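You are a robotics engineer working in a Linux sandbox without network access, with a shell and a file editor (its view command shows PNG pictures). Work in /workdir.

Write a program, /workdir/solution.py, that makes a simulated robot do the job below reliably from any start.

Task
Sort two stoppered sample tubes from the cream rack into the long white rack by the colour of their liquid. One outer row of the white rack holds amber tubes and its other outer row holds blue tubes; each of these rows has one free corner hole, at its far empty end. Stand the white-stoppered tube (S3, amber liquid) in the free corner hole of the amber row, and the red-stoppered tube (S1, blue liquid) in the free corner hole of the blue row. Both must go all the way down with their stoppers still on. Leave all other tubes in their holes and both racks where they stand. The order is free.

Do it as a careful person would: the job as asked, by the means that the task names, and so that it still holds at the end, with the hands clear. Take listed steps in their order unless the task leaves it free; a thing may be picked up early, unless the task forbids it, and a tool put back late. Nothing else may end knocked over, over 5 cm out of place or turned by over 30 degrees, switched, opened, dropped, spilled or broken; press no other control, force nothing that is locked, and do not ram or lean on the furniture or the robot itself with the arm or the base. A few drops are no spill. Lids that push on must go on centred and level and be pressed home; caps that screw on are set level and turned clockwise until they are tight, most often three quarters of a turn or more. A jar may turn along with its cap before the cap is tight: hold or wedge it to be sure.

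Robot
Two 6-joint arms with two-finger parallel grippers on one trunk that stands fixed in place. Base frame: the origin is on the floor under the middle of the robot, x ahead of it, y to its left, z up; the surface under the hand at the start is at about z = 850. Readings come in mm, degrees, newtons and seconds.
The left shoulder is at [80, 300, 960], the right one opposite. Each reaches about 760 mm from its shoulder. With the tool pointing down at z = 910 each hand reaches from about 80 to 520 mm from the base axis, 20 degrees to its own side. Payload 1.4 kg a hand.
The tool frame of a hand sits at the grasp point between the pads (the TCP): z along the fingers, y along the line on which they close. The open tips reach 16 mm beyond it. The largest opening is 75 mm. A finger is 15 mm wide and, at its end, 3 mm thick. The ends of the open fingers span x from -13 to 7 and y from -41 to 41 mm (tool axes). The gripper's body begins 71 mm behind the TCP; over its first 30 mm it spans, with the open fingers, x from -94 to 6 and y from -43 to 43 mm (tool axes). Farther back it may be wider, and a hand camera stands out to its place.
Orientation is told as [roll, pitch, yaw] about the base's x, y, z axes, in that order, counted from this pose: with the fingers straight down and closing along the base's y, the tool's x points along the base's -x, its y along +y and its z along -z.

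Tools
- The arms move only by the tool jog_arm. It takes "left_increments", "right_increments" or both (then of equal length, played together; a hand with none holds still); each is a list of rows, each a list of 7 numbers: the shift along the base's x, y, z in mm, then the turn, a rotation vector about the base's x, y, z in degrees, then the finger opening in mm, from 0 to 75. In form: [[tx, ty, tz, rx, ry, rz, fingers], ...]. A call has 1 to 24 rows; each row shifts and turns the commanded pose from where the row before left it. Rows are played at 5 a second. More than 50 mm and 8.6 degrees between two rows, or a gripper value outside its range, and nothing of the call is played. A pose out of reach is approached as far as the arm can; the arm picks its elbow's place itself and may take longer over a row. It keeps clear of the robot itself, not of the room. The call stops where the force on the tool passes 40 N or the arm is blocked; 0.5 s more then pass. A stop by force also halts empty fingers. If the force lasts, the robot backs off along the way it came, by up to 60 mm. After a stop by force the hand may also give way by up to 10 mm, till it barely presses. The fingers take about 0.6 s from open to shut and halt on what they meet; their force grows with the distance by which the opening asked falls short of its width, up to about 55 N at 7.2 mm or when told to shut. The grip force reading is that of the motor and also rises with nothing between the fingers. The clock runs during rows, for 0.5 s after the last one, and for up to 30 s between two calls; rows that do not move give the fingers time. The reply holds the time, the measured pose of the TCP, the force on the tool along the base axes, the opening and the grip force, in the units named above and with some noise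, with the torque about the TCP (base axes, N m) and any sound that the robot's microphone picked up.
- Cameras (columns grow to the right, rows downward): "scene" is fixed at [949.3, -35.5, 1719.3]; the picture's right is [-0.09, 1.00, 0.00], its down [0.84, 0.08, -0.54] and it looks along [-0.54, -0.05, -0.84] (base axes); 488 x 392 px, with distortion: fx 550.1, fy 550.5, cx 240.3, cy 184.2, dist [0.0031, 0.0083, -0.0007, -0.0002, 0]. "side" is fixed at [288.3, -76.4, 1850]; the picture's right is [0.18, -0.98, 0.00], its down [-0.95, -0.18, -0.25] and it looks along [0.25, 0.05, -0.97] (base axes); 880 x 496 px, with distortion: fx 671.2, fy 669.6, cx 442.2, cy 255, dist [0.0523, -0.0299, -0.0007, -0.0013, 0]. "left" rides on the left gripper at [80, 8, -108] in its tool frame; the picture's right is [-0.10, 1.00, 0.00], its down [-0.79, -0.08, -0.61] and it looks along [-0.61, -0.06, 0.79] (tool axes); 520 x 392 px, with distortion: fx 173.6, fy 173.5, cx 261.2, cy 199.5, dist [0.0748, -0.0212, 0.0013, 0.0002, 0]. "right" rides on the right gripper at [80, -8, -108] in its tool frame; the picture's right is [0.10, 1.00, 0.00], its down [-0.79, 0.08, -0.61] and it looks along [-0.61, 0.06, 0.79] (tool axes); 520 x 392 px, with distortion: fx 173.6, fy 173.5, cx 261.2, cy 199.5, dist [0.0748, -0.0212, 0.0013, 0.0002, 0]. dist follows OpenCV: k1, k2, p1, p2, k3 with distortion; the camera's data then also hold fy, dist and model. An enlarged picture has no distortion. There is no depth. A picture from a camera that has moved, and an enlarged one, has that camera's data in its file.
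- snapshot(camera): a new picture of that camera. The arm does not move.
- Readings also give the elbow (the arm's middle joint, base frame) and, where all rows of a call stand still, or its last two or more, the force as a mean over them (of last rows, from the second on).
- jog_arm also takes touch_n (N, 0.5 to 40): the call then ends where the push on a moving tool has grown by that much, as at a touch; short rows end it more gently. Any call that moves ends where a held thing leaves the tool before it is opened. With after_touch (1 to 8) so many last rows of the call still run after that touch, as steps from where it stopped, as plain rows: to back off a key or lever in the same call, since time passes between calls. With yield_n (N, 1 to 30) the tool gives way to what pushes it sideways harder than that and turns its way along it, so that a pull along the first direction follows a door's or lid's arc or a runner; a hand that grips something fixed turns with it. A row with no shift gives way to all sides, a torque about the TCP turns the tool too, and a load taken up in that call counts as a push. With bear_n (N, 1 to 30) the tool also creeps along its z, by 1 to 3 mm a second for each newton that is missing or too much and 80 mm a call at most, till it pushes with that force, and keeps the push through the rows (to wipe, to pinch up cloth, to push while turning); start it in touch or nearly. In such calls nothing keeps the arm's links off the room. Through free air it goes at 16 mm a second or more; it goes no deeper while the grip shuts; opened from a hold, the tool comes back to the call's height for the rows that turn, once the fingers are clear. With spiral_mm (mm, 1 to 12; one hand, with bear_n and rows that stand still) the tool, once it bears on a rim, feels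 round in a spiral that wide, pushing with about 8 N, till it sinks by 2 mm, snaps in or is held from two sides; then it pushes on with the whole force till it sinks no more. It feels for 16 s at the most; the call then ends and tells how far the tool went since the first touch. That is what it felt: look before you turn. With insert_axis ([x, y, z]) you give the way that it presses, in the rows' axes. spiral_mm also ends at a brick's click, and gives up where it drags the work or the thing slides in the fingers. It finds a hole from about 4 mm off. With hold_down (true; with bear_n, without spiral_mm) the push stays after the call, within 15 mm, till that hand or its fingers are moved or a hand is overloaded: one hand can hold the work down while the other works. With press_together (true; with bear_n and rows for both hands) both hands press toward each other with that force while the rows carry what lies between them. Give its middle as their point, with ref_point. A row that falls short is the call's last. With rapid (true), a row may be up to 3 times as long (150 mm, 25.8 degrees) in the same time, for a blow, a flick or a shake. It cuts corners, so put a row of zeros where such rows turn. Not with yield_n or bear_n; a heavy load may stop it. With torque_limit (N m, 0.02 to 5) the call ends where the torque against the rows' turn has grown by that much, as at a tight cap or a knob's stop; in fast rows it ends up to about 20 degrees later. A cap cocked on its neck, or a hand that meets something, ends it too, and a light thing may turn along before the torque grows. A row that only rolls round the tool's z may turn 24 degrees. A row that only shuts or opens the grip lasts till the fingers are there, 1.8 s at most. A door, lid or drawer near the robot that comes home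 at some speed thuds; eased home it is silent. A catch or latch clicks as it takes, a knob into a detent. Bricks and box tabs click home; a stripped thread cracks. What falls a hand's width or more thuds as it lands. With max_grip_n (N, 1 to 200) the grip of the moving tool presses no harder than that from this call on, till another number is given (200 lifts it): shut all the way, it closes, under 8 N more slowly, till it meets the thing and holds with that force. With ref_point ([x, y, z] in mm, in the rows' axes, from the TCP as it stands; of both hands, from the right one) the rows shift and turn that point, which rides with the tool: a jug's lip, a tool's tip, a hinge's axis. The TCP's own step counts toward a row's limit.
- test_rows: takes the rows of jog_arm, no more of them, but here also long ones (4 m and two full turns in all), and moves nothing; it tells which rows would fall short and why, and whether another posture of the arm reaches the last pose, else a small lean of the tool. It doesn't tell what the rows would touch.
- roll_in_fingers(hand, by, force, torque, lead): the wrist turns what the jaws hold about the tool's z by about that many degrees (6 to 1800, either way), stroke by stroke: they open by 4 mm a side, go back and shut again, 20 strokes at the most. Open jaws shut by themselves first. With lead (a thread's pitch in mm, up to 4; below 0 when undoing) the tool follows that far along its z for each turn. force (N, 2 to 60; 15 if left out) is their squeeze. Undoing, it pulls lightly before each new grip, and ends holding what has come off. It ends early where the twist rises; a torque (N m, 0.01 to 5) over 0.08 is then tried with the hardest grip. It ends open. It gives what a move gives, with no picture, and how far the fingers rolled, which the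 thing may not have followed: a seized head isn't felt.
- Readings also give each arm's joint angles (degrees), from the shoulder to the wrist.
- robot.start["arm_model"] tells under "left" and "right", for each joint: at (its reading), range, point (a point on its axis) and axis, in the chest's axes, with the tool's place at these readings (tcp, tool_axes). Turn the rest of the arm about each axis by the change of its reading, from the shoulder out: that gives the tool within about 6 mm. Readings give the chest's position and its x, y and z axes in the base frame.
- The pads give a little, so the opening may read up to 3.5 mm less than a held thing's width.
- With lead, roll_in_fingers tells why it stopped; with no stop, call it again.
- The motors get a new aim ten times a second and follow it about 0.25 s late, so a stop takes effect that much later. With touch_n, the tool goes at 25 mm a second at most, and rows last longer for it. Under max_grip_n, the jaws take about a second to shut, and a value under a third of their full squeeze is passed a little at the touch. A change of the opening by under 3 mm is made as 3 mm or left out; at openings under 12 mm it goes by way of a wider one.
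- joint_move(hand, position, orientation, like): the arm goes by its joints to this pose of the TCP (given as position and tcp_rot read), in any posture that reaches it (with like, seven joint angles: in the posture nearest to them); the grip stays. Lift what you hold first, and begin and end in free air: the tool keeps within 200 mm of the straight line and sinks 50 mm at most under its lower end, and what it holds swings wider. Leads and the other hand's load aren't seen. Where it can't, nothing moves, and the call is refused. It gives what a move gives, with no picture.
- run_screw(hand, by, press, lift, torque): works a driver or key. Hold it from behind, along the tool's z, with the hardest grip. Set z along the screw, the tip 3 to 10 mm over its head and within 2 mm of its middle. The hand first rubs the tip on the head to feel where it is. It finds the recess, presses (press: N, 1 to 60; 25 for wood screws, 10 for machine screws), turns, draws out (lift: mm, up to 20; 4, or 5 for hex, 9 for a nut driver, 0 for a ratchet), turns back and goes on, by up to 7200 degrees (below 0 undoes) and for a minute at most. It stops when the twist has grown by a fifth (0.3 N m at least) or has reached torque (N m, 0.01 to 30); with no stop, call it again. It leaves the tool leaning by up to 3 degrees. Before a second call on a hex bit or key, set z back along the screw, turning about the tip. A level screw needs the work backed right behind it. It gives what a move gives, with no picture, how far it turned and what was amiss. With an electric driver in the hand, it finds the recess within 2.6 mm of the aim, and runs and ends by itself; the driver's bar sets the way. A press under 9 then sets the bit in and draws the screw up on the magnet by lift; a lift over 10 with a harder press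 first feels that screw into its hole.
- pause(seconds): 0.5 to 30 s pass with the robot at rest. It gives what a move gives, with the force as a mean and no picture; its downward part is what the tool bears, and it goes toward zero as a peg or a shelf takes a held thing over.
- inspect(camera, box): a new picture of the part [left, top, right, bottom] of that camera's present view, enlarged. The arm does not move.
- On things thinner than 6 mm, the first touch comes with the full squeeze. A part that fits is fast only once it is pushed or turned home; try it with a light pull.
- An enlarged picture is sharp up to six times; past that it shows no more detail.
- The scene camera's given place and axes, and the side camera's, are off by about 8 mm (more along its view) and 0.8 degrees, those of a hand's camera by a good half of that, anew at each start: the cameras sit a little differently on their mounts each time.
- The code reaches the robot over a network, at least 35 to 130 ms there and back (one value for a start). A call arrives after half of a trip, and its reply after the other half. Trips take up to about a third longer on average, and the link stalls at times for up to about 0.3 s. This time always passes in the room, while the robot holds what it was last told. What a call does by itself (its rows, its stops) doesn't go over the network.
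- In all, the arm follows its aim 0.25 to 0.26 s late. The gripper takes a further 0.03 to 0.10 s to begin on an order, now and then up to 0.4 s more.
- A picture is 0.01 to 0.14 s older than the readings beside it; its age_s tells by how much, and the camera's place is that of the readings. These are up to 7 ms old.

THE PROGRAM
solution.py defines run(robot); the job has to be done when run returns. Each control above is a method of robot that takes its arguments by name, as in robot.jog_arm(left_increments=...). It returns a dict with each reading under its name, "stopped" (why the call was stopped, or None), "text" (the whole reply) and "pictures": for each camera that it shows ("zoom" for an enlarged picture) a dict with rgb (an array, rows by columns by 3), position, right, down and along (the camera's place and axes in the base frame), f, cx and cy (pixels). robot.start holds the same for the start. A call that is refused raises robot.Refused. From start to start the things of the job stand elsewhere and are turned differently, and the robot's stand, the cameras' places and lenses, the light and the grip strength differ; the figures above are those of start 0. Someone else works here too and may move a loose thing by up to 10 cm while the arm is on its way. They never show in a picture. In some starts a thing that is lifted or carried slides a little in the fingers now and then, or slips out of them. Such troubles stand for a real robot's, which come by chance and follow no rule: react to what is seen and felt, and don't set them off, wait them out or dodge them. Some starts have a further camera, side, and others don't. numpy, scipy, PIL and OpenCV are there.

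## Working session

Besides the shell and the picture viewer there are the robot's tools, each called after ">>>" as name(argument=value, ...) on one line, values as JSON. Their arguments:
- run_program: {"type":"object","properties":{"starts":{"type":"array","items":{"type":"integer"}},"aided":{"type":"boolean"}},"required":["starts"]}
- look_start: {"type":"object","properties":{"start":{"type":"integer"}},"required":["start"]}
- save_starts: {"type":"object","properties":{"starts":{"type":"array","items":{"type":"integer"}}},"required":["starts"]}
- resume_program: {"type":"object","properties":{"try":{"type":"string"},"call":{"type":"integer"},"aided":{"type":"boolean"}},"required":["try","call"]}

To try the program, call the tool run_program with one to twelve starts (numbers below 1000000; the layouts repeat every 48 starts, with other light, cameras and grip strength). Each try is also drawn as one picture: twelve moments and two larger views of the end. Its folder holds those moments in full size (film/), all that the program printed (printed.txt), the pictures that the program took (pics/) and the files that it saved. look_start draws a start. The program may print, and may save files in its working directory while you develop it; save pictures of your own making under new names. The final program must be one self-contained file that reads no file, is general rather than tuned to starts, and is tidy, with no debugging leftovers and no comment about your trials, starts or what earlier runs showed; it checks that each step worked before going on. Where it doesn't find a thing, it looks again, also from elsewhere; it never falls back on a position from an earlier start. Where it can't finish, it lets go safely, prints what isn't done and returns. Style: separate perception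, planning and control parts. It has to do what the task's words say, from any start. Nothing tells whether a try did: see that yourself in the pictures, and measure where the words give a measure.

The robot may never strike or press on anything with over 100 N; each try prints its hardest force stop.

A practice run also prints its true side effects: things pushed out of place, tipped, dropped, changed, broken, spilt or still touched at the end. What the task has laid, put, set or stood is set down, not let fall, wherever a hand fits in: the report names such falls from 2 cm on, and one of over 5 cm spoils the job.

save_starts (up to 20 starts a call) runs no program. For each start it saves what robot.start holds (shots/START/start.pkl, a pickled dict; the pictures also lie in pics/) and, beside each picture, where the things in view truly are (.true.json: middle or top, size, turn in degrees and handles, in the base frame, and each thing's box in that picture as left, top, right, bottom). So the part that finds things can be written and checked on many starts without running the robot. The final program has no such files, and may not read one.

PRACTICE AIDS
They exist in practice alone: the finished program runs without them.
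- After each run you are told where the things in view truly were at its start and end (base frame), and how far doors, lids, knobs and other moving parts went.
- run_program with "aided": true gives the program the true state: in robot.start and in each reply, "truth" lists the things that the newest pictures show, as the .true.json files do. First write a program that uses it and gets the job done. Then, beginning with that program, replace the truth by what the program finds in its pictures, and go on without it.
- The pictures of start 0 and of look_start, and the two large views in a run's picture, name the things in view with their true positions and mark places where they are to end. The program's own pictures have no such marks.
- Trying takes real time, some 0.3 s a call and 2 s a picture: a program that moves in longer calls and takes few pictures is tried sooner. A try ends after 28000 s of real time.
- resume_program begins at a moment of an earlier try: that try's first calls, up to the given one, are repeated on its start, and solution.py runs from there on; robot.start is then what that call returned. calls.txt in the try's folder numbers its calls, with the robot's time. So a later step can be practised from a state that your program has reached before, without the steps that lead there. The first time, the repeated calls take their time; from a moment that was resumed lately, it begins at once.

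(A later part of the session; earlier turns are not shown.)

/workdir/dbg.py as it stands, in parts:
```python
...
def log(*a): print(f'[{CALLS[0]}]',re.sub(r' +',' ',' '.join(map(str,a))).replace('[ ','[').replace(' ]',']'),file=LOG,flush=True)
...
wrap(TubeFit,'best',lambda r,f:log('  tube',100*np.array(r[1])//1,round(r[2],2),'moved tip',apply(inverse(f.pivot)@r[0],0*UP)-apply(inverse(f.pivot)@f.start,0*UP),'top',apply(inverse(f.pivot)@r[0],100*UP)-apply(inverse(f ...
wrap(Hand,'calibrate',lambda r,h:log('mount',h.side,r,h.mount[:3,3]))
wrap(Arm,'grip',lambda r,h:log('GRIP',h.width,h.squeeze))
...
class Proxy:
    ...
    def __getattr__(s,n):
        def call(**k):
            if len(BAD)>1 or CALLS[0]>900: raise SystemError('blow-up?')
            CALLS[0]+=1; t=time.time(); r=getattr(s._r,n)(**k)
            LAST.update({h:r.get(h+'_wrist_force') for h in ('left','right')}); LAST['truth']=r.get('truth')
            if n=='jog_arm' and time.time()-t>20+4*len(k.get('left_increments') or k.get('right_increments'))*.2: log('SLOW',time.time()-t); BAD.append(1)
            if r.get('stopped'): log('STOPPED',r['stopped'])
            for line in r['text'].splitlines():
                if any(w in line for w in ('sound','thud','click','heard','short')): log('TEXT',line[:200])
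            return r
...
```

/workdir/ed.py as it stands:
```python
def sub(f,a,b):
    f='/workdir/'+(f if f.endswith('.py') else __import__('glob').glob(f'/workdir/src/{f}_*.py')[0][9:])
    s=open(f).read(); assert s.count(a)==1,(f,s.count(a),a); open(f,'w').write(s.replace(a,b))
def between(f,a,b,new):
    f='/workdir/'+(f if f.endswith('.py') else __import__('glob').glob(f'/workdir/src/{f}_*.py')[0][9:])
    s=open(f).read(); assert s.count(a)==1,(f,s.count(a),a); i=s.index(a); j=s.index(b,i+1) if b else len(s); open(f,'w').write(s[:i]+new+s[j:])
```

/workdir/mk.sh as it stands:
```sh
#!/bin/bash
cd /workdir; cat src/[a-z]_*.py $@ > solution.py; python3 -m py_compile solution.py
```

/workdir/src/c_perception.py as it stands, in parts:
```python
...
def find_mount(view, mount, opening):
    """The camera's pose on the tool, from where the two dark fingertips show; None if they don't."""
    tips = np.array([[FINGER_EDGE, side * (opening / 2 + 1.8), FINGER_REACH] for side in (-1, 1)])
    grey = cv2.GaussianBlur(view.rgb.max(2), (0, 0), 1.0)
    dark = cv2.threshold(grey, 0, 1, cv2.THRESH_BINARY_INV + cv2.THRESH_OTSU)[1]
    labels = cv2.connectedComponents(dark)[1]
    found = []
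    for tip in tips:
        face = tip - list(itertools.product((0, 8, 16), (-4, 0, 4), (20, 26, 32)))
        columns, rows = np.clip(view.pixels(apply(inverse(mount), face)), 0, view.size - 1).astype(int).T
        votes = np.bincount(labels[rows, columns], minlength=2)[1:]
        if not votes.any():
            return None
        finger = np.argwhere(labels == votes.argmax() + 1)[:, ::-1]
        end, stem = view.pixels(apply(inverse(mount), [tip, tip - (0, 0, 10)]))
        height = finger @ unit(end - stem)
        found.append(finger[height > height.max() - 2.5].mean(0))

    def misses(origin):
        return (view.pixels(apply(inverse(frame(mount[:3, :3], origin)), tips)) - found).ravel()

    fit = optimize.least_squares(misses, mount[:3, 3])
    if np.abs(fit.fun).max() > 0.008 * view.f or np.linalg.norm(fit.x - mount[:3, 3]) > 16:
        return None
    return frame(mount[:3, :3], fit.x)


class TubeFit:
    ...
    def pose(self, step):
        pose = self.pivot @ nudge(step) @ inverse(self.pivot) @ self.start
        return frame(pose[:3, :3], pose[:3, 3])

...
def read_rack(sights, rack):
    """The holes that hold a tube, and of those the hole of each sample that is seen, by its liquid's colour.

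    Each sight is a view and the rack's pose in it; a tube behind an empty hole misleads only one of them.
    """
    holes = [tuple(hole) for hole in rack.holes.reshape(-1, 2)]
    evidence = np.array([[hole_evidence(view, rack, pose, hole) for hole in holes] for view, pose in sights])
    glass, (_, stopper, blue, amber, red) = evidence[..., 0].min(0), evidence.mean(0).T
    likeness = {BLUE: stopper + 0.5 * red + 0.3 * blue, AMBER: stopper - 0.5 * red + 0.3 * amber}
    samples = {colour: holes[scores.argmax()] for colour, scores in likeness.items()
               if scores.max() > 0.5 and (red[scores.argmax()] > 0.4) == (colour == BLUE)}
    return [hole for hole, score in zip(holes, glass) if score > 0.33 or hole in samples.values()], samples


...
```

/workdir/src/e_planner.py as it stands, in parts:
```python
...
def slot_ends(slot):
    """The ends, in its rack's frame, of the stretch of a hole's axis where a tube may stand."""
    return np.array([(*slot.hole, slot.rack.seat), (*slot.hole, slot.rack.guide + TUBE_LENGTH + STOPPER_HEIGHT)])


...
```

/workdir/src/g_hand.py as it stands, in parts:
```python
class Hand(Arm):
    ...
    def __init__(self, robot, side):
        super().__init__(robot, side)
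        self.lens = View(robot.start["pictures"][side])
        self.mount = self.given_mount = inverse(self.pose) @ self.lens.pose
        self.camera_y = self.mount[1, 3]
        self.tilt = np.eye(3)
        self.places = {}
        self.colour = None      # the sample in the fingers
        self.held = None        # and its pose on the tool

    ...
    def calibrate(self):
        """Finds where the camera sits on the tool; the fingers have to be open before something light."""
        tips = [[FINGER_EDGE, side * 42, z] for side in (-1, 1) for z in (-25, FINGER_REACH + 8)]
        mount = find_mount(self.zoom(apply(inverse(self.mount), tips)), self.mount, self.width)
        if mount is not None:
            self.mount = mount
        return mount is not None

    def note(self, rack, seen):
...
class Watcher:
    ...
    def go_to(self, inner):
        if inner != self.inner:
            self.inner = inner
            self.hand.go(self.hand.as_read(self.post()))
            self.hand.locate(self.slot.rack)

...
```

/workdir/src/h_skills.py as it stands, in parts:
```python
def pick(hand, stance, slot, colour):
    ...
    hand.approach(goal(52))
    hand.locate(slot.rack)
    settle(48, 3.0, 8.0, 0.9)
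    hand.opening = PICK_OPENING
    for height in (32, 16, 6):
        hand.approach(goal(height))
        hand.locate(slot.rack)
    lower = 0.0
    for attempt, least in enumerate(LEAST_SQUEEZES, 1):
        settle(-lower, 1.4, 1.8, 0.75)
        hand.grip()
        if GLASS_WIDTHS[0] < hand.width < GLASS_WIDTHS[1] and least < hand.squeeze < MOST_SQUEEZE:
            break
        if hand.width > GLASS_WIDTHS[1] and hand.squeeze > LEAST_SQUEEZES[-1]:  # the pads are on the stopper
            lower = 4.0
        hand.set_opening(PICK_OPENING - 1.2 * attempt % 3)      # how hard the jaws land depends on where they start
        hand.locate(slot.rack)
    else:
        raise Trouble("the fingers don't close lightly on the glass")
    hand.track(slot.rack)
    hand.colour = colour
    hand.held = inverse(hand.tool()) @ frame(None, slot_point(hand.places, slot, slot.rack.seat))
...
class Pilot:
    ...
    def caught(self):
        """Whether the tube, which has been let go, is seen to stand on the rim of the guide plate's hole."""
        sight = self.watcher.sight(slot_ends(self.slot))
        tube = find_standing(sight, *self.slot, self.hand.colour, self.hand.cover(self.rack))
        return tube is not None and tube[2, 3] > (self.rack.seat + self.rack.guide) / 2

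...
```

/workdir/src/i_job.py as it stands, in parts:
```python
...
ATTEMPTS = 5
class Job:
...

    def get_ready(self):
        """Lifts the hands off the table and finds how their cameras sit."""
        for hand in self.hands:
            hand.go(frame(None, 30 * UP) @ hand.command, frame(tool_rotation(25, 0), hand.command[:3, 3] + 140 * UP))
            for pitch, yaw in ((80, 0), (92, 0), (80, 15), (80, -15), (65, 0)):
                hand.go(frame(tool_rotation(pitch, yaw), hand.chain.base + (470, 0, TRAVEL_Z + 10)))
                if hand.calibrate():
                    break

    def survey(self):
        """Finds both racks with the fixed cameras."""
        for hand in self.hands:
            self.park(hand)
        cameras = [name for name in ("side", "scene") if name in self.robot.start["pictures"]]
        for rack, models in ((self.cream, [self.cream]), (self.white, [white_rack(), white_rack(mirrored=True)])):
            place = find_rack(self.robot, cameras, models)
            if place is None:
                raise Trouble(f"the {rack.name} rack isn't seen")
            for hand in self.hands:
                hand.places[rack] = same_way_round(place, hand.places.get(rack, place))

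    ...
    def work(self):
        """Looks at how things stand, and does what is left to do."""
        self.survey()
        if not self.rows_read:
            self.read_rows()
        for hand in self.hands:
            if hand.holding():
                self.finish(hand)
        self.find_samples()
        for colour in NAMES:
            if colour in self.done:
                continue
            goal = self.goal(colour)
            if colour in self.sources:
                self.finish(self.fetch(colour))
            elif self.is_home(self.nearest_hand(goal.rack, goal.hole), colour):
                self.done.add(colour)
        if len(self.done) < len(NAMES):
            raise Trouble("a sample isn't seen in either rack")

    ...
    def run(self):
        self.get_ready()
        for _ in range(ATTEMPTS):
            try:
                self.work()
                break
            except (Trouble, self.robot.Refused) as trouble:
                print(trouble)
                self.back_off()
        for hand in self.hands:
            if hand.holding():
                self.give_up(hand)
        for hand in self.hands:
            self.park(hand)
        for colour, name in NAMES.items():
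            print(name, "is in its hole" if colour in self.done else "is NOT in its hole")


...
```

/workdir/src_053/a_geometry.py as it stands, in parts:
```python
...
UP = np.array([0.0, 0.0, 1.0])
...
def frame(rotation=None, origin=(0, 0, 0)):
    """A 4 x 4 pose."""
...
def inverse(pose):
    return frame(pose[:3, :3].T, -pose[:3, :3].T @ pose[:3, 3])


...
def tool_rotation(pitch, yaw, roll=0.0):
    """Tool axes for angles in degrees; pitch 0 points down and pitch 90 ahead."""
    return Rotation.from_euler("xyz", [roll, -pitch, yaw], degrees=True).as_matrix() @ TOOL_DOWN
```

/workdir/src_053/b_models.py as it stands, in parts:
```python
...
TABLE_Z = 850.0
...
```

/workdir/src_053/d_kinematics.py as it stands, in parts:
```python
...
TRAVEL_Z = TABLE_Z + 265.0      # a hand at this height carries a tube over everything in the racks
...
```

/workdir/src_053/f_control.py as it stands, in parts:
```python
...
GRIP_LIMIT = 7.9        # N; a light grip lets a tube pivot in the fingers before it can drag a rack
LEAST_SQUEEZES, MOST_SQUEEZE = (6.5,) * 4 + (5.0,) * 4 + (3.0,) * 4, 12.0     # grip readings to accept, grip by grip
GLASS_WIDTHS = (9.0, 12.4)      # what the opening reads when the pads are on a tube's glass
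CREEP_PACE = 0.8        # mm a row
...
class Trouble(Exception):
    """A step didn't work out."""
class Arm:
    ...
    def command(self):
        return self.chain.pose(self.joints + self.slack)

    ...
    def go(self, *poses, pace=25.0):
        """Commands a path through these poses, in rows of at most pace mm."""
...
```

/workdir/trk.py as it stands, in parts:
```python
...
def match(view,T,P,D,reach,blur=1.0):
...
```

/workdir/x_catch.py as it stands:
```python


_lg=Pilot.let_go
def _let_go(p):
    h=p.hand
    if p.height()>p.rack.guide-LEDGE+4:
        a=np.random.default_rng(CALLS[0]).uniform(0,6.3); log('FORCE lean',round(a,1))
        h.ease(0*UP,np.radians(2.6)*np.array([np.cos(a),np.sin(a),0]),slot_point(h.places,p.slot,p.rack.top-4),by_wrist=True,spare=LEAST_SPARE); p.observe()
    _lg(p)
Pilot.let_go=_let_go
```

```bash
cd /workdir; cat src/d_kinematics.py src/e_planner.py
```

```text
# ----------------------------------------------------------------------------- planning

STRAIGHTEST_ELBOW = np.radians(20.0)
LEAST_SPARE = 3.0       # with less reach to spare, an arm sways and can't be steered finely
GRIP_POINT = np.array([FINGER_EDGE, 0.0, 13.5])     # where a held tube crosses the fingers' lower edge
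PAD_LEVEL = 80.0        # about where the pads hold a tube, over its bottom
PICK_OPENING, RELEASE_OPENING = 29.0, 26.0
MOST_DROP = 45.0        # where the hand doesn't fit in farther, a tube slides the rest of the way down
TRAVEL_Z = TABLE_Z + 265.0      # a hand at this height carries a tube over everything in the racks


class Chain:
    """Kinematics of one arm, from the model that the robot gives."""

    def __init__(self, start, hand):
        model = start["arm_model"][hand]
        chest = frame(np.array(start["chest axes"]).T, start["chest position"])
        self.used = [i for i, (low, high) in enumerate(model["range"]) if high > low]
        self.home = np.radians(model["at"])[self.used]
        self.limits = np.radians(model["range"])[self.used]
        self.points = apply(chest, model["point"])[self.used]
        self.axes = unit(np.array(model["axis"])[self.used] @ chest[:3, :3].T)
        self.tool = chest @ frame(np.array(model["tool_axes"]).T, model["tcp"])
        self.base = self.points[0] * (1, 1, 0)
        shoulder, elbow, wrist, _, hand_joint = self.points[1:]
        hub = hand_joint + self.axes[5] * ((self.points[4] - hand_joint) @ self.axes[5])
        self.hub = apply(inverse(self.tool), hub)       # where the last two axes meet
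        self.link = np.linalg.norm(hub - wrist)
        self.span = np.linalg.norm(elbow - shoulder) + np.linalg.norm(wrist - elbow) - 3.5

    def forward(self, joints):
        """The tool's pose, the Jacobian, and a point on each joint's axis."""
        pose, points, axes = np.eye(4), np.empty((6, 3)), np.empty((6, 3))
        for i, angle in enumerate(joints - self.home):
            points[i], axes[i] = apply(pose, self.points[i]), pose[:3, :3] @ self.axes[i]
            pose = pose @ nudge(np.r_[0, 0, 0, self.axes[i] * angle], self.points[i])
        pose = pose @ self.tool
        return pose, np.r_[np.cross(axes, pose[:3, 3] - points).T, axes.T], points

    def pose(self, joints):
        return self.forward(joints)[0]

    def solve(self, pose, joints, by_wrist=False):
        """Joint angles for a pose, from a first guess, and how far (mm) they fall short of it.

        By the wrist, the first joint stays as it is and the tool turns about the vertical instead.
        """
        weights = np.array([1.0, 1.0, 1.0, 200.0, 200.0, 0.0 if by_wrist else 200.0])
        low, high = self.limits.T + [[0.03], [-0.03]]
        low[2] = STRAIGHTEST_ELBOW
        for _ in range(40):
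            reached, jacobian, _ = self.forward(joints)
            error = difference(pose, reached) * weights
            if np.abs(error).max() < 0.02:
                break
            jacobian = jacobian * weights[:, None]
            jacobian[:, 0] *= not by_wrist
            step = np.linalg.solve(jacobian.T @ jacobian + 4 * np.eye(6), jacobian.T @ error)
            moved = np.clip(joints + step * min(1, 0.4 / np.abs(step).max()), low, high)
            if np.abs(moved - joints).max() < 1e-5:
                break
            joints = moved
        return joints, np.linalg.norm(error)

    def spare_reach(self, pose):
        """How much farther the wrist could be from the shoulder than it is in this pose."""
        hub = apply(pose, self.hub)
        outward = unit((hub - self.base) * (1, 1, 0))
        normal = np.cross(UP, outward)
        wrist = hub - self.link * unit(pose[:3, 2] - normal * (pose[:3, 2] @ normal))
        offset = self.points[1] - self.base
        return self.span - np.linalg.norm(wrist - self.base - np.hypot(*offset[:2]) * outward - offset[2] * UP)

    def within_reach(self, pose, spare=20.0):
        """The pose, drawn toward the arm's upright axis as far as that is needed."""
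        inward = unit((self.base - pose[:3, 3]) * (1, 1, 0))
        for _ in range(6):
            pose = frame(None, inward * max(spare - self.spare_reach(pose), 0)) @ pose
        return pose

    def can_take(self, pose):
        """Whether the joints' ranges allow this pose, or the nearest one in reach."""
        guess = np.r_[np.radians(self.bearing(pose[:3, 3])), self.home[1:3], 0.0, self.home[4:]]
        return self.solve(self.within_reach(pose), guess)[1] < 1.0

    def bearing(self, point):
        """Direction (degrees) of a point from the arm's upright axis."""
        return np.degrees(np.arctan2(point[1] - self.base[1], point[0] - self.base[0]))

    def sweep(self, a, b, shift=25.0, swing=5.0):
        """Poses from a (left out) to b, on an arc round the arm's upright axis."""
        spins = [nudge(np.r_[0, 0, 0, np.radians(self.bearing(pose[:3, 3])) * UP], self.base) for pose in (a, b)]
        near, far = inverse(spins[0]) @ a, inverse(spins[1]) @ b
        whole, local = difference(b, a), difference(far, near)
        spin = turn_vector(spins[1][:3, :3] @ spins[0][:3, :3].T)
        count = int(np.ceil(max(np.linalg.norm(whole[:3]) / shift, np.degrees(np.linalg.norm(whole[3:])) / swing, 1)))
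        return [nudge(np.r_[0, 0, 0, spin * t], self.base) @ spins[0] @ nudge(local * t, near[:3, 3]) @ near
                for t in np.arange(1, count + 1) / count]


Slot = namedtuple("Slot", "rack hole")
Stance = namedtuple("Stance", "cost pitch aside")       # of a hand at an upright tube, in degrees
Plan = namedtuple("Plan", "cost hand stance")
PITCHES = range(64, 102, 2)
SWING_COST = 14.0       # of pivoting a tube in the fingers, against the other costs of a stance


def slot_point(places, slot, height):
    """The point on a hole's axis at this height over the table."""
    return apply(places[slot.rack], (*slot.hole, height))


def slot_ends(slot):
    """The ends, in its rack's frame, of the stretch of a hole's axis where a tube may stand."""
    return np.array([(*slot.hole, slot.rack.seat), (*slot.hole, slot.rack.guide + TUBE_LENGTH + STOPPER_HEIGHT)])


def grip_height(pitch):
    """How far over a tube's bottom the fingers take it, so that they hold the glass and not the stopper."""
    sin, cos = np.sin(np.radians(pitch)), np.cos(np.radians(pitch))
    return TUBE_LENGTH - max(24.0 / sin, 16.5 / (sin - cos))


def grip_pose(chain, bottom, pitch, aside):
    """The tool's pose at an upright tube; aside (degrees) turns it out of the arm's plane."""
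    rotation = tool_rotation(pitch, chain.bearing(bottom) + aside)
    return frame(rotation, bottom + grip_height(pitch) * UP - rotation @ GRIP_POINT)


def pitch_of(held):
    """The pitch (degrees) at which a hand holds a tube upright; held is the tube's pose on the tool."""
    return np.degrees(np.arctan2(-held[0, 2], -held[2, 2]))


def swung(held, pitch):
    """A held tube's pose after it has pivoted between the pads, to stand upright at this pitch."""
    return nudge(np.radians([0, 0, 0, 0, pitch - pitch_of(held), 0]), apply(held, PAD_LEVEL * UP)) @ held


def carry_pose(chain, bottom, held, aside):
    """The tool's pose that holds a tube upright with its bottom there."""
    rotation = tool_rotation(pitch_of(held), chain.bearing(bottom) + aside)
    rotation = turn_onto(rotation @ held[:3, 2], UP) @ rotation
    return frame(rotation, bottom - rotation @ held[:3, 3])


def dipped(pose, dip, back=0.0):
    """A pose drawn back and tipped down by dip (degrees), so that the hand's camera sees more of what lies below."""
    behind = unit(pose[:3, 2] * (-1, -1, 0))
    return nudge(np.r_[back * behind, np.radians(max(dip, 0)) * np.cross(behind, UP)], pose[:3, 3]) @ pose


def look_pose(chain, point, distance, dip, aside=0.0):
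    """A pose from which the hand's camera looks down at a point; dip and aside are in degrees."""
    yaw = chain.bearing(point) + aside
    sight = tool_rotation(90 - dip, yaw)[:, 2]
    rotation = tool_rotation(78 - dip, yaw)
    return chain.within_reach(frame(rotation, point - distance * sight - rotation @ (80, 0, -108)))


def plan_post(chain, point, asides, heading):
    """A pose for a look at a point, from a little above it and clear of another hand that points at it along heading.

    It takes the first of the asides (degrees, toward the other arm) that will do, and gets as near as the arm reaches.
    """
    side = np.sign(chain.base[1])
    for aside in asides:
        for distance in range(350, 620, 15):
            pose = look_pose(chain, point, distance, np.degrees(np.arcsin(135 / distance)), aside * side)
            gap = side * np.cross(unit(heading * (1, 1, 0)), pose[:3, 3] - point)[2]
            if chain.spare_reach(pose) > 21 and (gap > 135 or distance > 420):
                break
        if gap > 135 and chain.can_take(pose):
            break
    return pose


def clearance(pose, shape, places, own, table=True):
    """The room (mm) that is left round the gripper beyond its margins; own is the slot that it works at."""
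    def gap(sideways, upward):
        return np.where((sideways > 0) & (upward > 0), np.hypot(sideways, upward), np.maximum(sideways, upward))

    gaps = []
    for rack, place in places.items():
        points = apply(inverse(place) @ pose, shape[:, :3])
        if table:
            gaps.append(points[:, 2] - 4.0)
        for middle, half, top in rack.blocks:
            gaps.append(gap((np.abs(points[:, :2] - middle) - half).max(1), points[:, 2] - top) - 6.5)
        for hole, top in rack.tubes.items():
            if (rack, hole) != own:
                gaps.append(gap(np.hypot(*(points[:, :2] - hole).T) - STOPPER_RADIUS, points[:, 2] - top) - 6.0)
    return (np.min(gaps, 0) - shape[:, 3]).min()


def release_height(hand, slot, held, aside):
    """How near to its seat a tube can be lowered before the gripper would touch something."""
    shape = gripper_points(RELEASE_OPENING, hand.camera_y)
    seated = carry_pose(hand.chain, slot_point(hand.places, slot, slot.rack.seat), held, aside)
    height = 0.0
    while height < 60 and (room := clearance(frame(None, height * UP) @ seated, shape, hand.places, slot)) < -0.2:
        height += max(-room, 1.0)
    return height


def strain(hand, pose):
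    """The cost of working this near the end of an arm's reach."""
    spare = hand.chain.spare_reach(hand.unlevelled(pose))
    return np.maximum(np.subtract((40, 22, 10), spare), 0) ** 2 @ (0.012, 0.1, 0.4) if spare > -25 else np.inf


def best_stance(hand, pitch, cost_and_pose):
    """The cheapest stance at this pitch that the joints' ranges allow."""
    options = [(*cost_and_pose(aside), aside) for aside in range(-24, 25, 8)]
    for cost, pose, aside in sorted(options, key=lambda option: option[0]):
        if cost < np.inf and hand.chain.can_take(pose):
            return Stance(cost, pitch, aside)
    return Stance(np.inf, pitch, 0)


def pick_stance(hand, slot, pitch):
    def cost_and_pose(aside):
        pose = grip_pose(hand.chain, slot_point(hand.places, slot, slot.rack.seat), pitch, aside)
        room = clearance(pose, shape, hand.places, slot)
        cost = strain(hand, frame(None, 55 * UP) @ pose) + 0.3 * max(5 - room, 0) ** 2 + 0.01 * aside ** 2
        return cost if room > -5 else np.inf, pose

    shape = gripper_points(PICK_OPENING, hand.camera_y)
    return best_stance(hand, pitch, cost_and_pose)


def place_stance(hand, slot, held):
    def cost_and_pose(aside):
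        pose = carry_pose(hand.chain, slot_point(hand.places, slot, slot.rack.top + 6), held, aside)
        cost = strain(hand, pose) + 0.015 * aside ** 2 + 0.04 * (pitch_of(held) - 60) ** 2
        height = release_height(hand, slot, held, aside) if cost < np.inf else np.inf
        return cost + 1.7 * max(height - 12, 0) if height < MOST_DROP else np.inf, pose

    return best_stance(hand, pitch_of(held), cost_and_pose)


def plan_placing(hand, slot):
    """The best stance to stand the held tube in a slot; its pitch may call for pivoting the tube first."""
    stances = [place_stance(hand, slot, hand.held)]
    if stances[0].cost > SWING_COST:
        for pitch in PITCHES:
            if pitch > stances[0].pitch + 3:
                stance = place_stance(hand, slot, swung(hand.held, pitch))
                stances.append(stance._replace(cost=stance.cost + SWING_COST))
    return min(stances)


def plan_transfer(hand, source, target):
    """The best stance for this hand to pick a tube with, if it is to go to another slot."""
    bottom = slot_point(hand.places, source, source.rack.seat)
    picks = [pick_stance(hand, source, pitch) for pitch in PITCHES]
    places = [place_stance(hand, target, inverse(grip_pose(hand.chain, bottom, pitch, 0)) @ frame(None, bottom))
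              for pitch in PITCHES]
    return min((Plan(pick.cost + place.cost + SWING_COST * (later > 0), hand, pick)
                for index, pick in enumerate(picks) for later, place in enumerate(places[index:])),
               key=lambda plan: plan.cost)


def plan_table_spot(hand, near, pitch):
    """A pose at this pitch that holds the tube's bottom over a free spot of the table between the robot and a rack."""
    def option(spot):
        rotation = tool_rotation(pitch, hand.chain.bearing(spot))
        pose = frame(rotation, spot - rotation @ hand.held[:3, 3])
        path = [frame(None, (TRAVEL_Z - pose[2, 3]) * UP) @ pose, pose, pose @ frame(None, 50 * UP)]
        room = min(clearance(each, shape, hand.places, None, table=False) for each in path[1:])
        return all(map(hand.chain.can_take, path)), min(room, hand.chain.spare_reach(path[-1]), 40.0), pose

    shape = gripper_points(PICK_OPENING, hand.camera_y)
    x, y, z = hand.places[near][:3, 3]
    start_x = hand.chain.tool[0, 3]     # the hand starts over the table
    spots = itertools.product(np.linspace(x - 160, start_x + 30, 5), y + np.array([0, -60, 60, -120, 120]), [z + 25])
    return max(map(option, np.array(list(spots))), key=lambda entry: entry[:2])[-1]
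```

```bash
cd /workdir; cat expr.py; cat ed.py; ls runs/054_start23 | head; grep -n "" runs/054_start23/log.txt | sed -n '1,400p' | grep -E "^\S*\[(2[5-9][0-9]|3[01][0-9])\]" | grep -v "  tube" | cut -c1-220 | head -40
```

```text
import time, numpy as np, cv2
def run(robot):
    out=open('log.txt','w')
    def look(tag,r,dt):
        z=robot.inspect(camera='left',box=[100,0,360,196])
        im=z['pictures']['zoom']['rgb']; cv2.imwrite(f'z_{tag}.png',im[::-1,::-1,::-1])
        s=robot.snapshot(camera='scene')
        tr=[(x['name'][:7],x.get('centre',x.get('top')),x.get('tilt')) for x in s.get('truth',[]) if x['name'][:5] in('sampl','white') and x.get('centre',x.get('top'))[0]>500]
        print(tag,round(dt,1),r['time_s'],r['left_position'],r['left_tcp_rot'],r['left_wrist_force'],r['left_gripper_width'],tr,file=out,flush=True)
    for k,row in enumerate([[0,0,-8],[0,0,-4],[0,0,-4],[0,0,-8],[0,0,-8]]):
        t=time.time(); r=robot.jog_arm(left_increments=[row+[0,0,0,0]]); dt=time.time()-t
        look(k,r,dt)
        if dt>12: break
def sub(f,a,b):
    f='/workdir/'+(f if f.endswith('.py') else __import__('glob').glob(f'/workdir/src/{f}_*.py')[0][9:])
    s=open(f).read(); assert s.count(a)==1,(f,s.count(a),a); open(f,'w').write(s.replace(a,b))
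def between(f,a,b,new):
    f='/workdir/'+(f if f.endswith('.py') else __import__('glob').glob(f'/workdir/src/{f}_*.py')[0][9:])
    s=open(f).read(); assert s.count(a)==1,(f,s.count(a),a); i=s.index(a); j=s.index(b,i+1) if b else len(s); open(f,'w').write(s[:i]+new+s[j:])
calls.txt
film
film.png
log.txt
pics
printed.txt
solution.py
156:[250] M -2.2 g dz -1.9 z -4.8 off [-0.4 -0.2] g [-0.3 0.] tip [-0.5 -0.2] aim [0. 0.] in [-6. -5.3 82.3] sp 90 [68. 89.] [65 65]
158:[254] M -2.2 g dz -2.5 z -6.9 off [-0.4 -0.2] g [-0.1 0.1] tip [-0.7 -0.2] aim [0. 0.] in [-5.9 -5.2 82.3] sp 91 [73. 89.] [65 65]
160:[258] M -2.2 g dz -2.2 z -8.9 off [-0. -0.] g [0. 0.1] tip [-0.3 -0.] aim [0. 0.] in [-6. -5.2 82.3] sp 92 [75. 88.] [65 64]
161:[258] << descend True
163:[262] M -6.0 g dz -4.7 z -14.0 off [0.2 0.2] g [0.1 0.3] tip [-0.2 0.3] aim [0. 0.] in [-5.9 -5.2 82.3] sp 95 [74. 90.] [68 65]
165:[266] M -6.0 g dz -6.7 z -20.5 off [0.3 0.2] g [0.2 0.3] tip [-0.2 0.2] aim [0. 0.] in [-5.9 -5.1 82.2] sp 98 [78. 85.] [81 65]
167:[270] M -6.0 g dz -4.8 z -25.1 off [0.8 0.] g [0.6 0.1] tip [0.2 0.] aim [0. 0.] in [-6.1 -5.3 82.2] sp 100 [75. 86.] [80 64]
169:[274] M -6.0 g dz -5.9 z -31.1 off [-0.6 0.6] g [-0.4 0.8] tip [-1.4 0.5] aim [0. 0.] in [-6. -5.2 82.2] sp 102 [78. 85.] [76 64]
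171:[278] M -3.8 g dz -4.4 z -35.3 off [0.2 -0.5] g [0.1 -0.3] tip [-0.7 -0.6] aim [0. 0.] in [-6. -5.2 82.2] sp 104 [75. 83.] [76 64]
172:[279] SLOW 84.31368851661682
174:[282] M -2.2 g dz -2.8 z -38.0 off [-0.5 0.1] g [-0.5 0.3] tip [-1.4 -0.1] aim [0. 0.] in [-6. -5.3 82.2] sp 106 [54. 85.] [66 54]
175:[283] SLOW 50.03838229179382
176:[283]  return self.follow(self.zoom(points) if len(points) else self.snapshot(), rack, least)
189:[283] real 933
```

```bash
cd /workdir; cp -r src src_054; cat > e1.py <<'EOF'
from ed import *
sub('dbg.py',"if len(BAD)>1 or CALLS[0]>900","if len(BAD)>5 or CALLS[0]>1100")
sub('c',"np.linalg.norm(fit.x - mount[:3, 3]) > 16:","np.linalg.norm(fit.x - mount[:3, 3]) > 35:")
sub('c',"""    glass, (_, stopper, blue, amber, red) = evidence[..., 0].min(0), evidence.mean(0).T
""","""    glass, stopper, blue, amber, red = evidence.mean(0).T
    glass = (glass + evidence[..., 0].min(0)) / 2
""")
sub('c',"if score > 0.33 or hole","if score > 0.29 or hole")
sub('h',"""        sight = self.watcher.sight(slot_ends(self.slot))
""","""        self.watcher.go_to(inner=False)
        sight = self.watcher.sight(slot_ends(self.slot))
""")
sub('f',"""LEAST_SQUEEZES, MOST_SQUEEZE = (6.5,) * 4 + (5.0,) * 4 + (3.0,) * 4, 12.0     # grip readings to accept, grip by grip
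""","""SQUEEZES = [(6.3, 8.5)] * 5 + [(5.5, 10.0)] * 3 + [(5.0, 12.0)] * 4 + [(3.0, 12.0)] * 4     # to accept, grip by grip
""")
sub('h',"for attempt, least in enumerate(LEAST_SQUEEZES, 1):","for attempt, (least, most) in enumerate(SQUEEZES, 1):")
sub('h',"least < hand.squeeze < MOST_SQUEEZE:","least < hand.squeeze < most:")
sub('h',"hand.squeeze > LEAST_SQUEEZES[-1]:  # the pads","hand.squeeze > SQUEEZES[-1][0]:    # the pads")
sub('g',"""        self.mount = self.given_mount = inverse(self.pose) @ self.lens.pose
""","""        self.mount = self.given_mount = inverse(self.pose) @ self.lens.pose
        self.calibrated = False
""")
sub('g',"""        if mount is not None:
            self.mount = mount
        return mount is not None
""","""        if mount is not None:
            self.mount, self.calibrated = mount, True
""")
between('i',"    def get_ready(self):","    def survey(self):",'''    def get_ready(self, hand):
        """Lifts a hand off the table and finds how its camera sits."""
        if hand.pose[2, 3] < TABLE_Z + 100:
            hand.go(frame(None, 30 * UP) @ hand.command, frame(tool_rotation(25, 0), hand.command[:3, 3] + 140 * UP))
        for pitch, yaw in ((80, 0), (92, 0), (80, 15), (80, -15), (65, 0), (100, 0), (50, 0)):
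            hand.go(frame(tool_rotation(pitch, yaw), hand.chain.base + (470, 0, TRAVEL_Z + 10)))
            hand.calibrate()
            if hand.calibrated:
                return
        raise Trouble(f"the {hand.side} camera doesn't see its fingertips")

''')
sub('i',"""        self.survey()
        if not self.rows_read:""","""        for hand in self.hands:
            if not hand.calibrated:
                self.get_ready(hand)
        self.survey()
        if not self.rows_read:""")
sub('i',"""        self.get_ready()
        for _ in range(ATTEMPTS):""","""        for _ in range(ATTEMPTS):""")
sub('dbg.py',"log('mount',h.side,r,h.mount[:3,3])","log('mount',h.side,h.calibrated,h.mount[:3,3])")
EOF
python e1.py; sed -n 277,283p runs/054_start23/calls.txt | cut -c1-700; grep -h GRIP runs/05[34]_*/log.txt | awk '{printf "%s/%s ", $3,$4}' | cut -c1-1500
```

```text
277 282.4 s inspect
278 282.6 s inspect
279 284.3 s jog_arm
280 284.4 s inspect
281 284.6 s inspect
282 284.7 s inspect
283 286.4 s jog_arm
11.5/18.7 11.5/17.7 12.0/7.0 11.5/8.0 11.5/18.6 11.5/18.7 11.8/18.1 12.0/7.3 11.2/19.3 10.9/10.5 11.3/19.6 11.3/6.7 11.3/16.2 11.7/10.3 11.9/5.3 11.9/11.3 11.4/7.9 11.9/7.7 11.7/9.6 11.7/11.0 11.5/7.7 11.2/18.4 11.5/10.9 12.0/5.5 11.3/19.0 11.7/7.9 11.4/20.0 11.3/20.3 12.0/5.7 11.6/11.3 11.3/20.1 11.3/11.2 11.3/17.8 11.3/16.6 11.6/6.8 11.8/10.1 11.6/7.2 12.9/8.9 12.9/4.9 12.8/9.1 12.8/9.8 12.8/9.7 12.8/10.3 12.9/6.0 12.8/8.8 12.8/10.6 13.1/6.5 12.9/10.1 12.8/9.9 12.9/9.5 13.1/5.9 12.9/8.7 13.1/5.4 12.9/9.2 12.8/9.6 12.8/10.2 12.9/10.8 12.8/10.4 12.9/5.7 12.9/9.7 11.2/23.0 11.8/7.6 12.2/5.9 11.8/7.6 11.5/8.4 11.8/10.8 11.9/9.1 11.9/10.2 11.5/18.6 11.5/19.4 12.0/7.0 11.5/7.7 11.7/10.2 11.7/9.7 11.4/9.2 11.9/6.8 
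```

```bash
cd /workdir; cat > t30.py <<'EOF'
import re,glob,sys,numpy as np
np.set_printoptions(precision=2,suppress=True,linewidth=200)
def vec(s): return np.array([float(x) for x in s.split()])
ins=[]
for b in sys.argv[1:]:
  for f in sorted(glob.glob(f'runs/{b}_*/log.txt')):
    cur=[]
    for l in open(f):
        m=re.match(r'\[(\d+)\] M (\S+) (\S) dz (\S+) z (\S+) off \[(.*?)\] g \[(.*?)\] tip \[(.*?)\] aim \[(.*?)\]',l)
        if m: cur.append(np.r_[float(m[2]),float(m[4]),float(m[5]),vec(m[6]),vec(m[7]),vec(m[8]),vec(m[9])])
        elif '<< let_go' in l or '<< place' in l:
            if cur: ins.append((f,np.array(cur))); cur=[]
print(len(ins),'steps in hole',np.mean([(a[:,2]<0).sum() for f,a in ins]))
A=np.vstack([a for f,a in ins])
for lo,hi in ((-5,0),(-12,-5),(-22,-12),(-33,-22),(-39,-33),(-45,-39),(-55,-45),(-70,-55)):
    s=A[(A[:,2]>lo)&(A[:,2]<=hi)]
    d=s[:,7:9]-s[:,3:5]
    n=lambda v:np.percentile(np.linalg.norm(v,axis=1),[50,90,99])
    print(lo,hi,len(s),'off',n(s[:,3:5]),'tip',n(s[:,7:9]),'tip-off',n(d),'mean',d.mean(0),'stuck',np.mean((s[:,1]>-0.6)&(s[:,0]<-1.5)).round(2))
print('before guide: tip-off | off, tip after the guide')
for f,a in ins:
    i=np.flatnonzero((a[:,2]<-22)&(a[:,2]>-34)); j=np.flatnonzero(a[:,2]<-42)
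    if len(i) and len(j):
        d=(a[i,7:9]-a[i,3:5]).mean(0)
        if np.linalg.norm(d)>0.55: print(f[5:16],d,(a[j,7:9]-a[j,3:5]).mean(0),a[j,3:5].mean(0),a[j,7:9].mean(0),'lifts',((a[:,0]>1)&(a[:,2]<-20)).sum())
EOF
python t30.py 051 052 053 054
```

```text
33 steps in hole 16.666666666666668
-5 0 109 off [0.72 1.52 2.12] tip [0.73 1.53 2.67] tip-off [0.14 0.5  1.5 ] mean [-0.05 -0.09] stuck 0.15
-12 -5 97 off [0.5  0.99 1.78] tip [0.63 1.27 1.93] tip-off [0.22 1.06 1.72] mean [-0.2  -0.22] stuck 0.12
-22 -12 57 off [0.51 1.13 1.48] tip [0.61 1.37 1.92] tip-off [0.28 0.79 1.67] mean [-0.22 -0.13] stuck 0.02
-33 -22 64 off [0.62 1.28 1.48] tip [0.74 1.61 2.15] tip-off [0.31 0.96 1.75] mean [-0.26 -0.12] stuck 0.02
-39 -33 85 off [0.61 1.14 1.71] tip [0.71 1.18 1.68] tip-off [0.4  0.92 1.55] mean [-0.11 -0.07] stuck 0.02
-45 -39 74 off [0.62 1.33 2.22] tip [0.81 1.64 2.05] tip-off [0.32 1.1  1.81] mean [-0.19 -0.04] stuck 0.11
-55 -45 51 off [0.51 1.04 1.49] tip [0.73 1.3  1.79] tip-off [0.45 1.08 1.23] mean [-0.24 -0.13] stuck 0.0
-70 -55 13 off [0.71 1.07 1.16] tip [0.91 1.2  1.33] tip-off [0.5  0.94 1.  ] mean [-0.43 -0.22] stuck 0.0
before guide: tip-off | off, tip after the guide
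051_start1/ [ 0.85 -0.1 ] [ 1.15 -0.15] [-0.55  0.  ] [ 0.6  -0.15] lifts 0
053_start31 [-0.43 -0.63] [-0.4 -0.8] [-0.1 -1.3] [-0.5 -2.1] lifts 0
053_start5/ [-1.   -0.45] [-0.52 -0.08] [-0.26 -0.02] [-0.78 -0.1 ] lifts 0
054_start16 [-1.05  0.3 ] [-1.53  0.07] [0.   0.27] [-1.53  0.33] lifts 0
054_start20 [-0.3 -0.7] [-0.85 -0.6 ] [-0.08  0.28] [-0.93 -0.33] lifts 0
054_start21 [-0.6  0.1] [-1.02  0.1 ] [0.07 0.3 ] [-0.95  0.4 ] lifts 0
054_start37 [-1.05 -0.1 ] [-1.17 -0.2 ] [0.3 0.1] [-0.87 -0.1 ] lifts 0
```

```bash
cd /workdir; ./mk.sh dbg.py x_catch.py; python -c "import solution" ; rm -f log.txt
```

```text
(no output)
```

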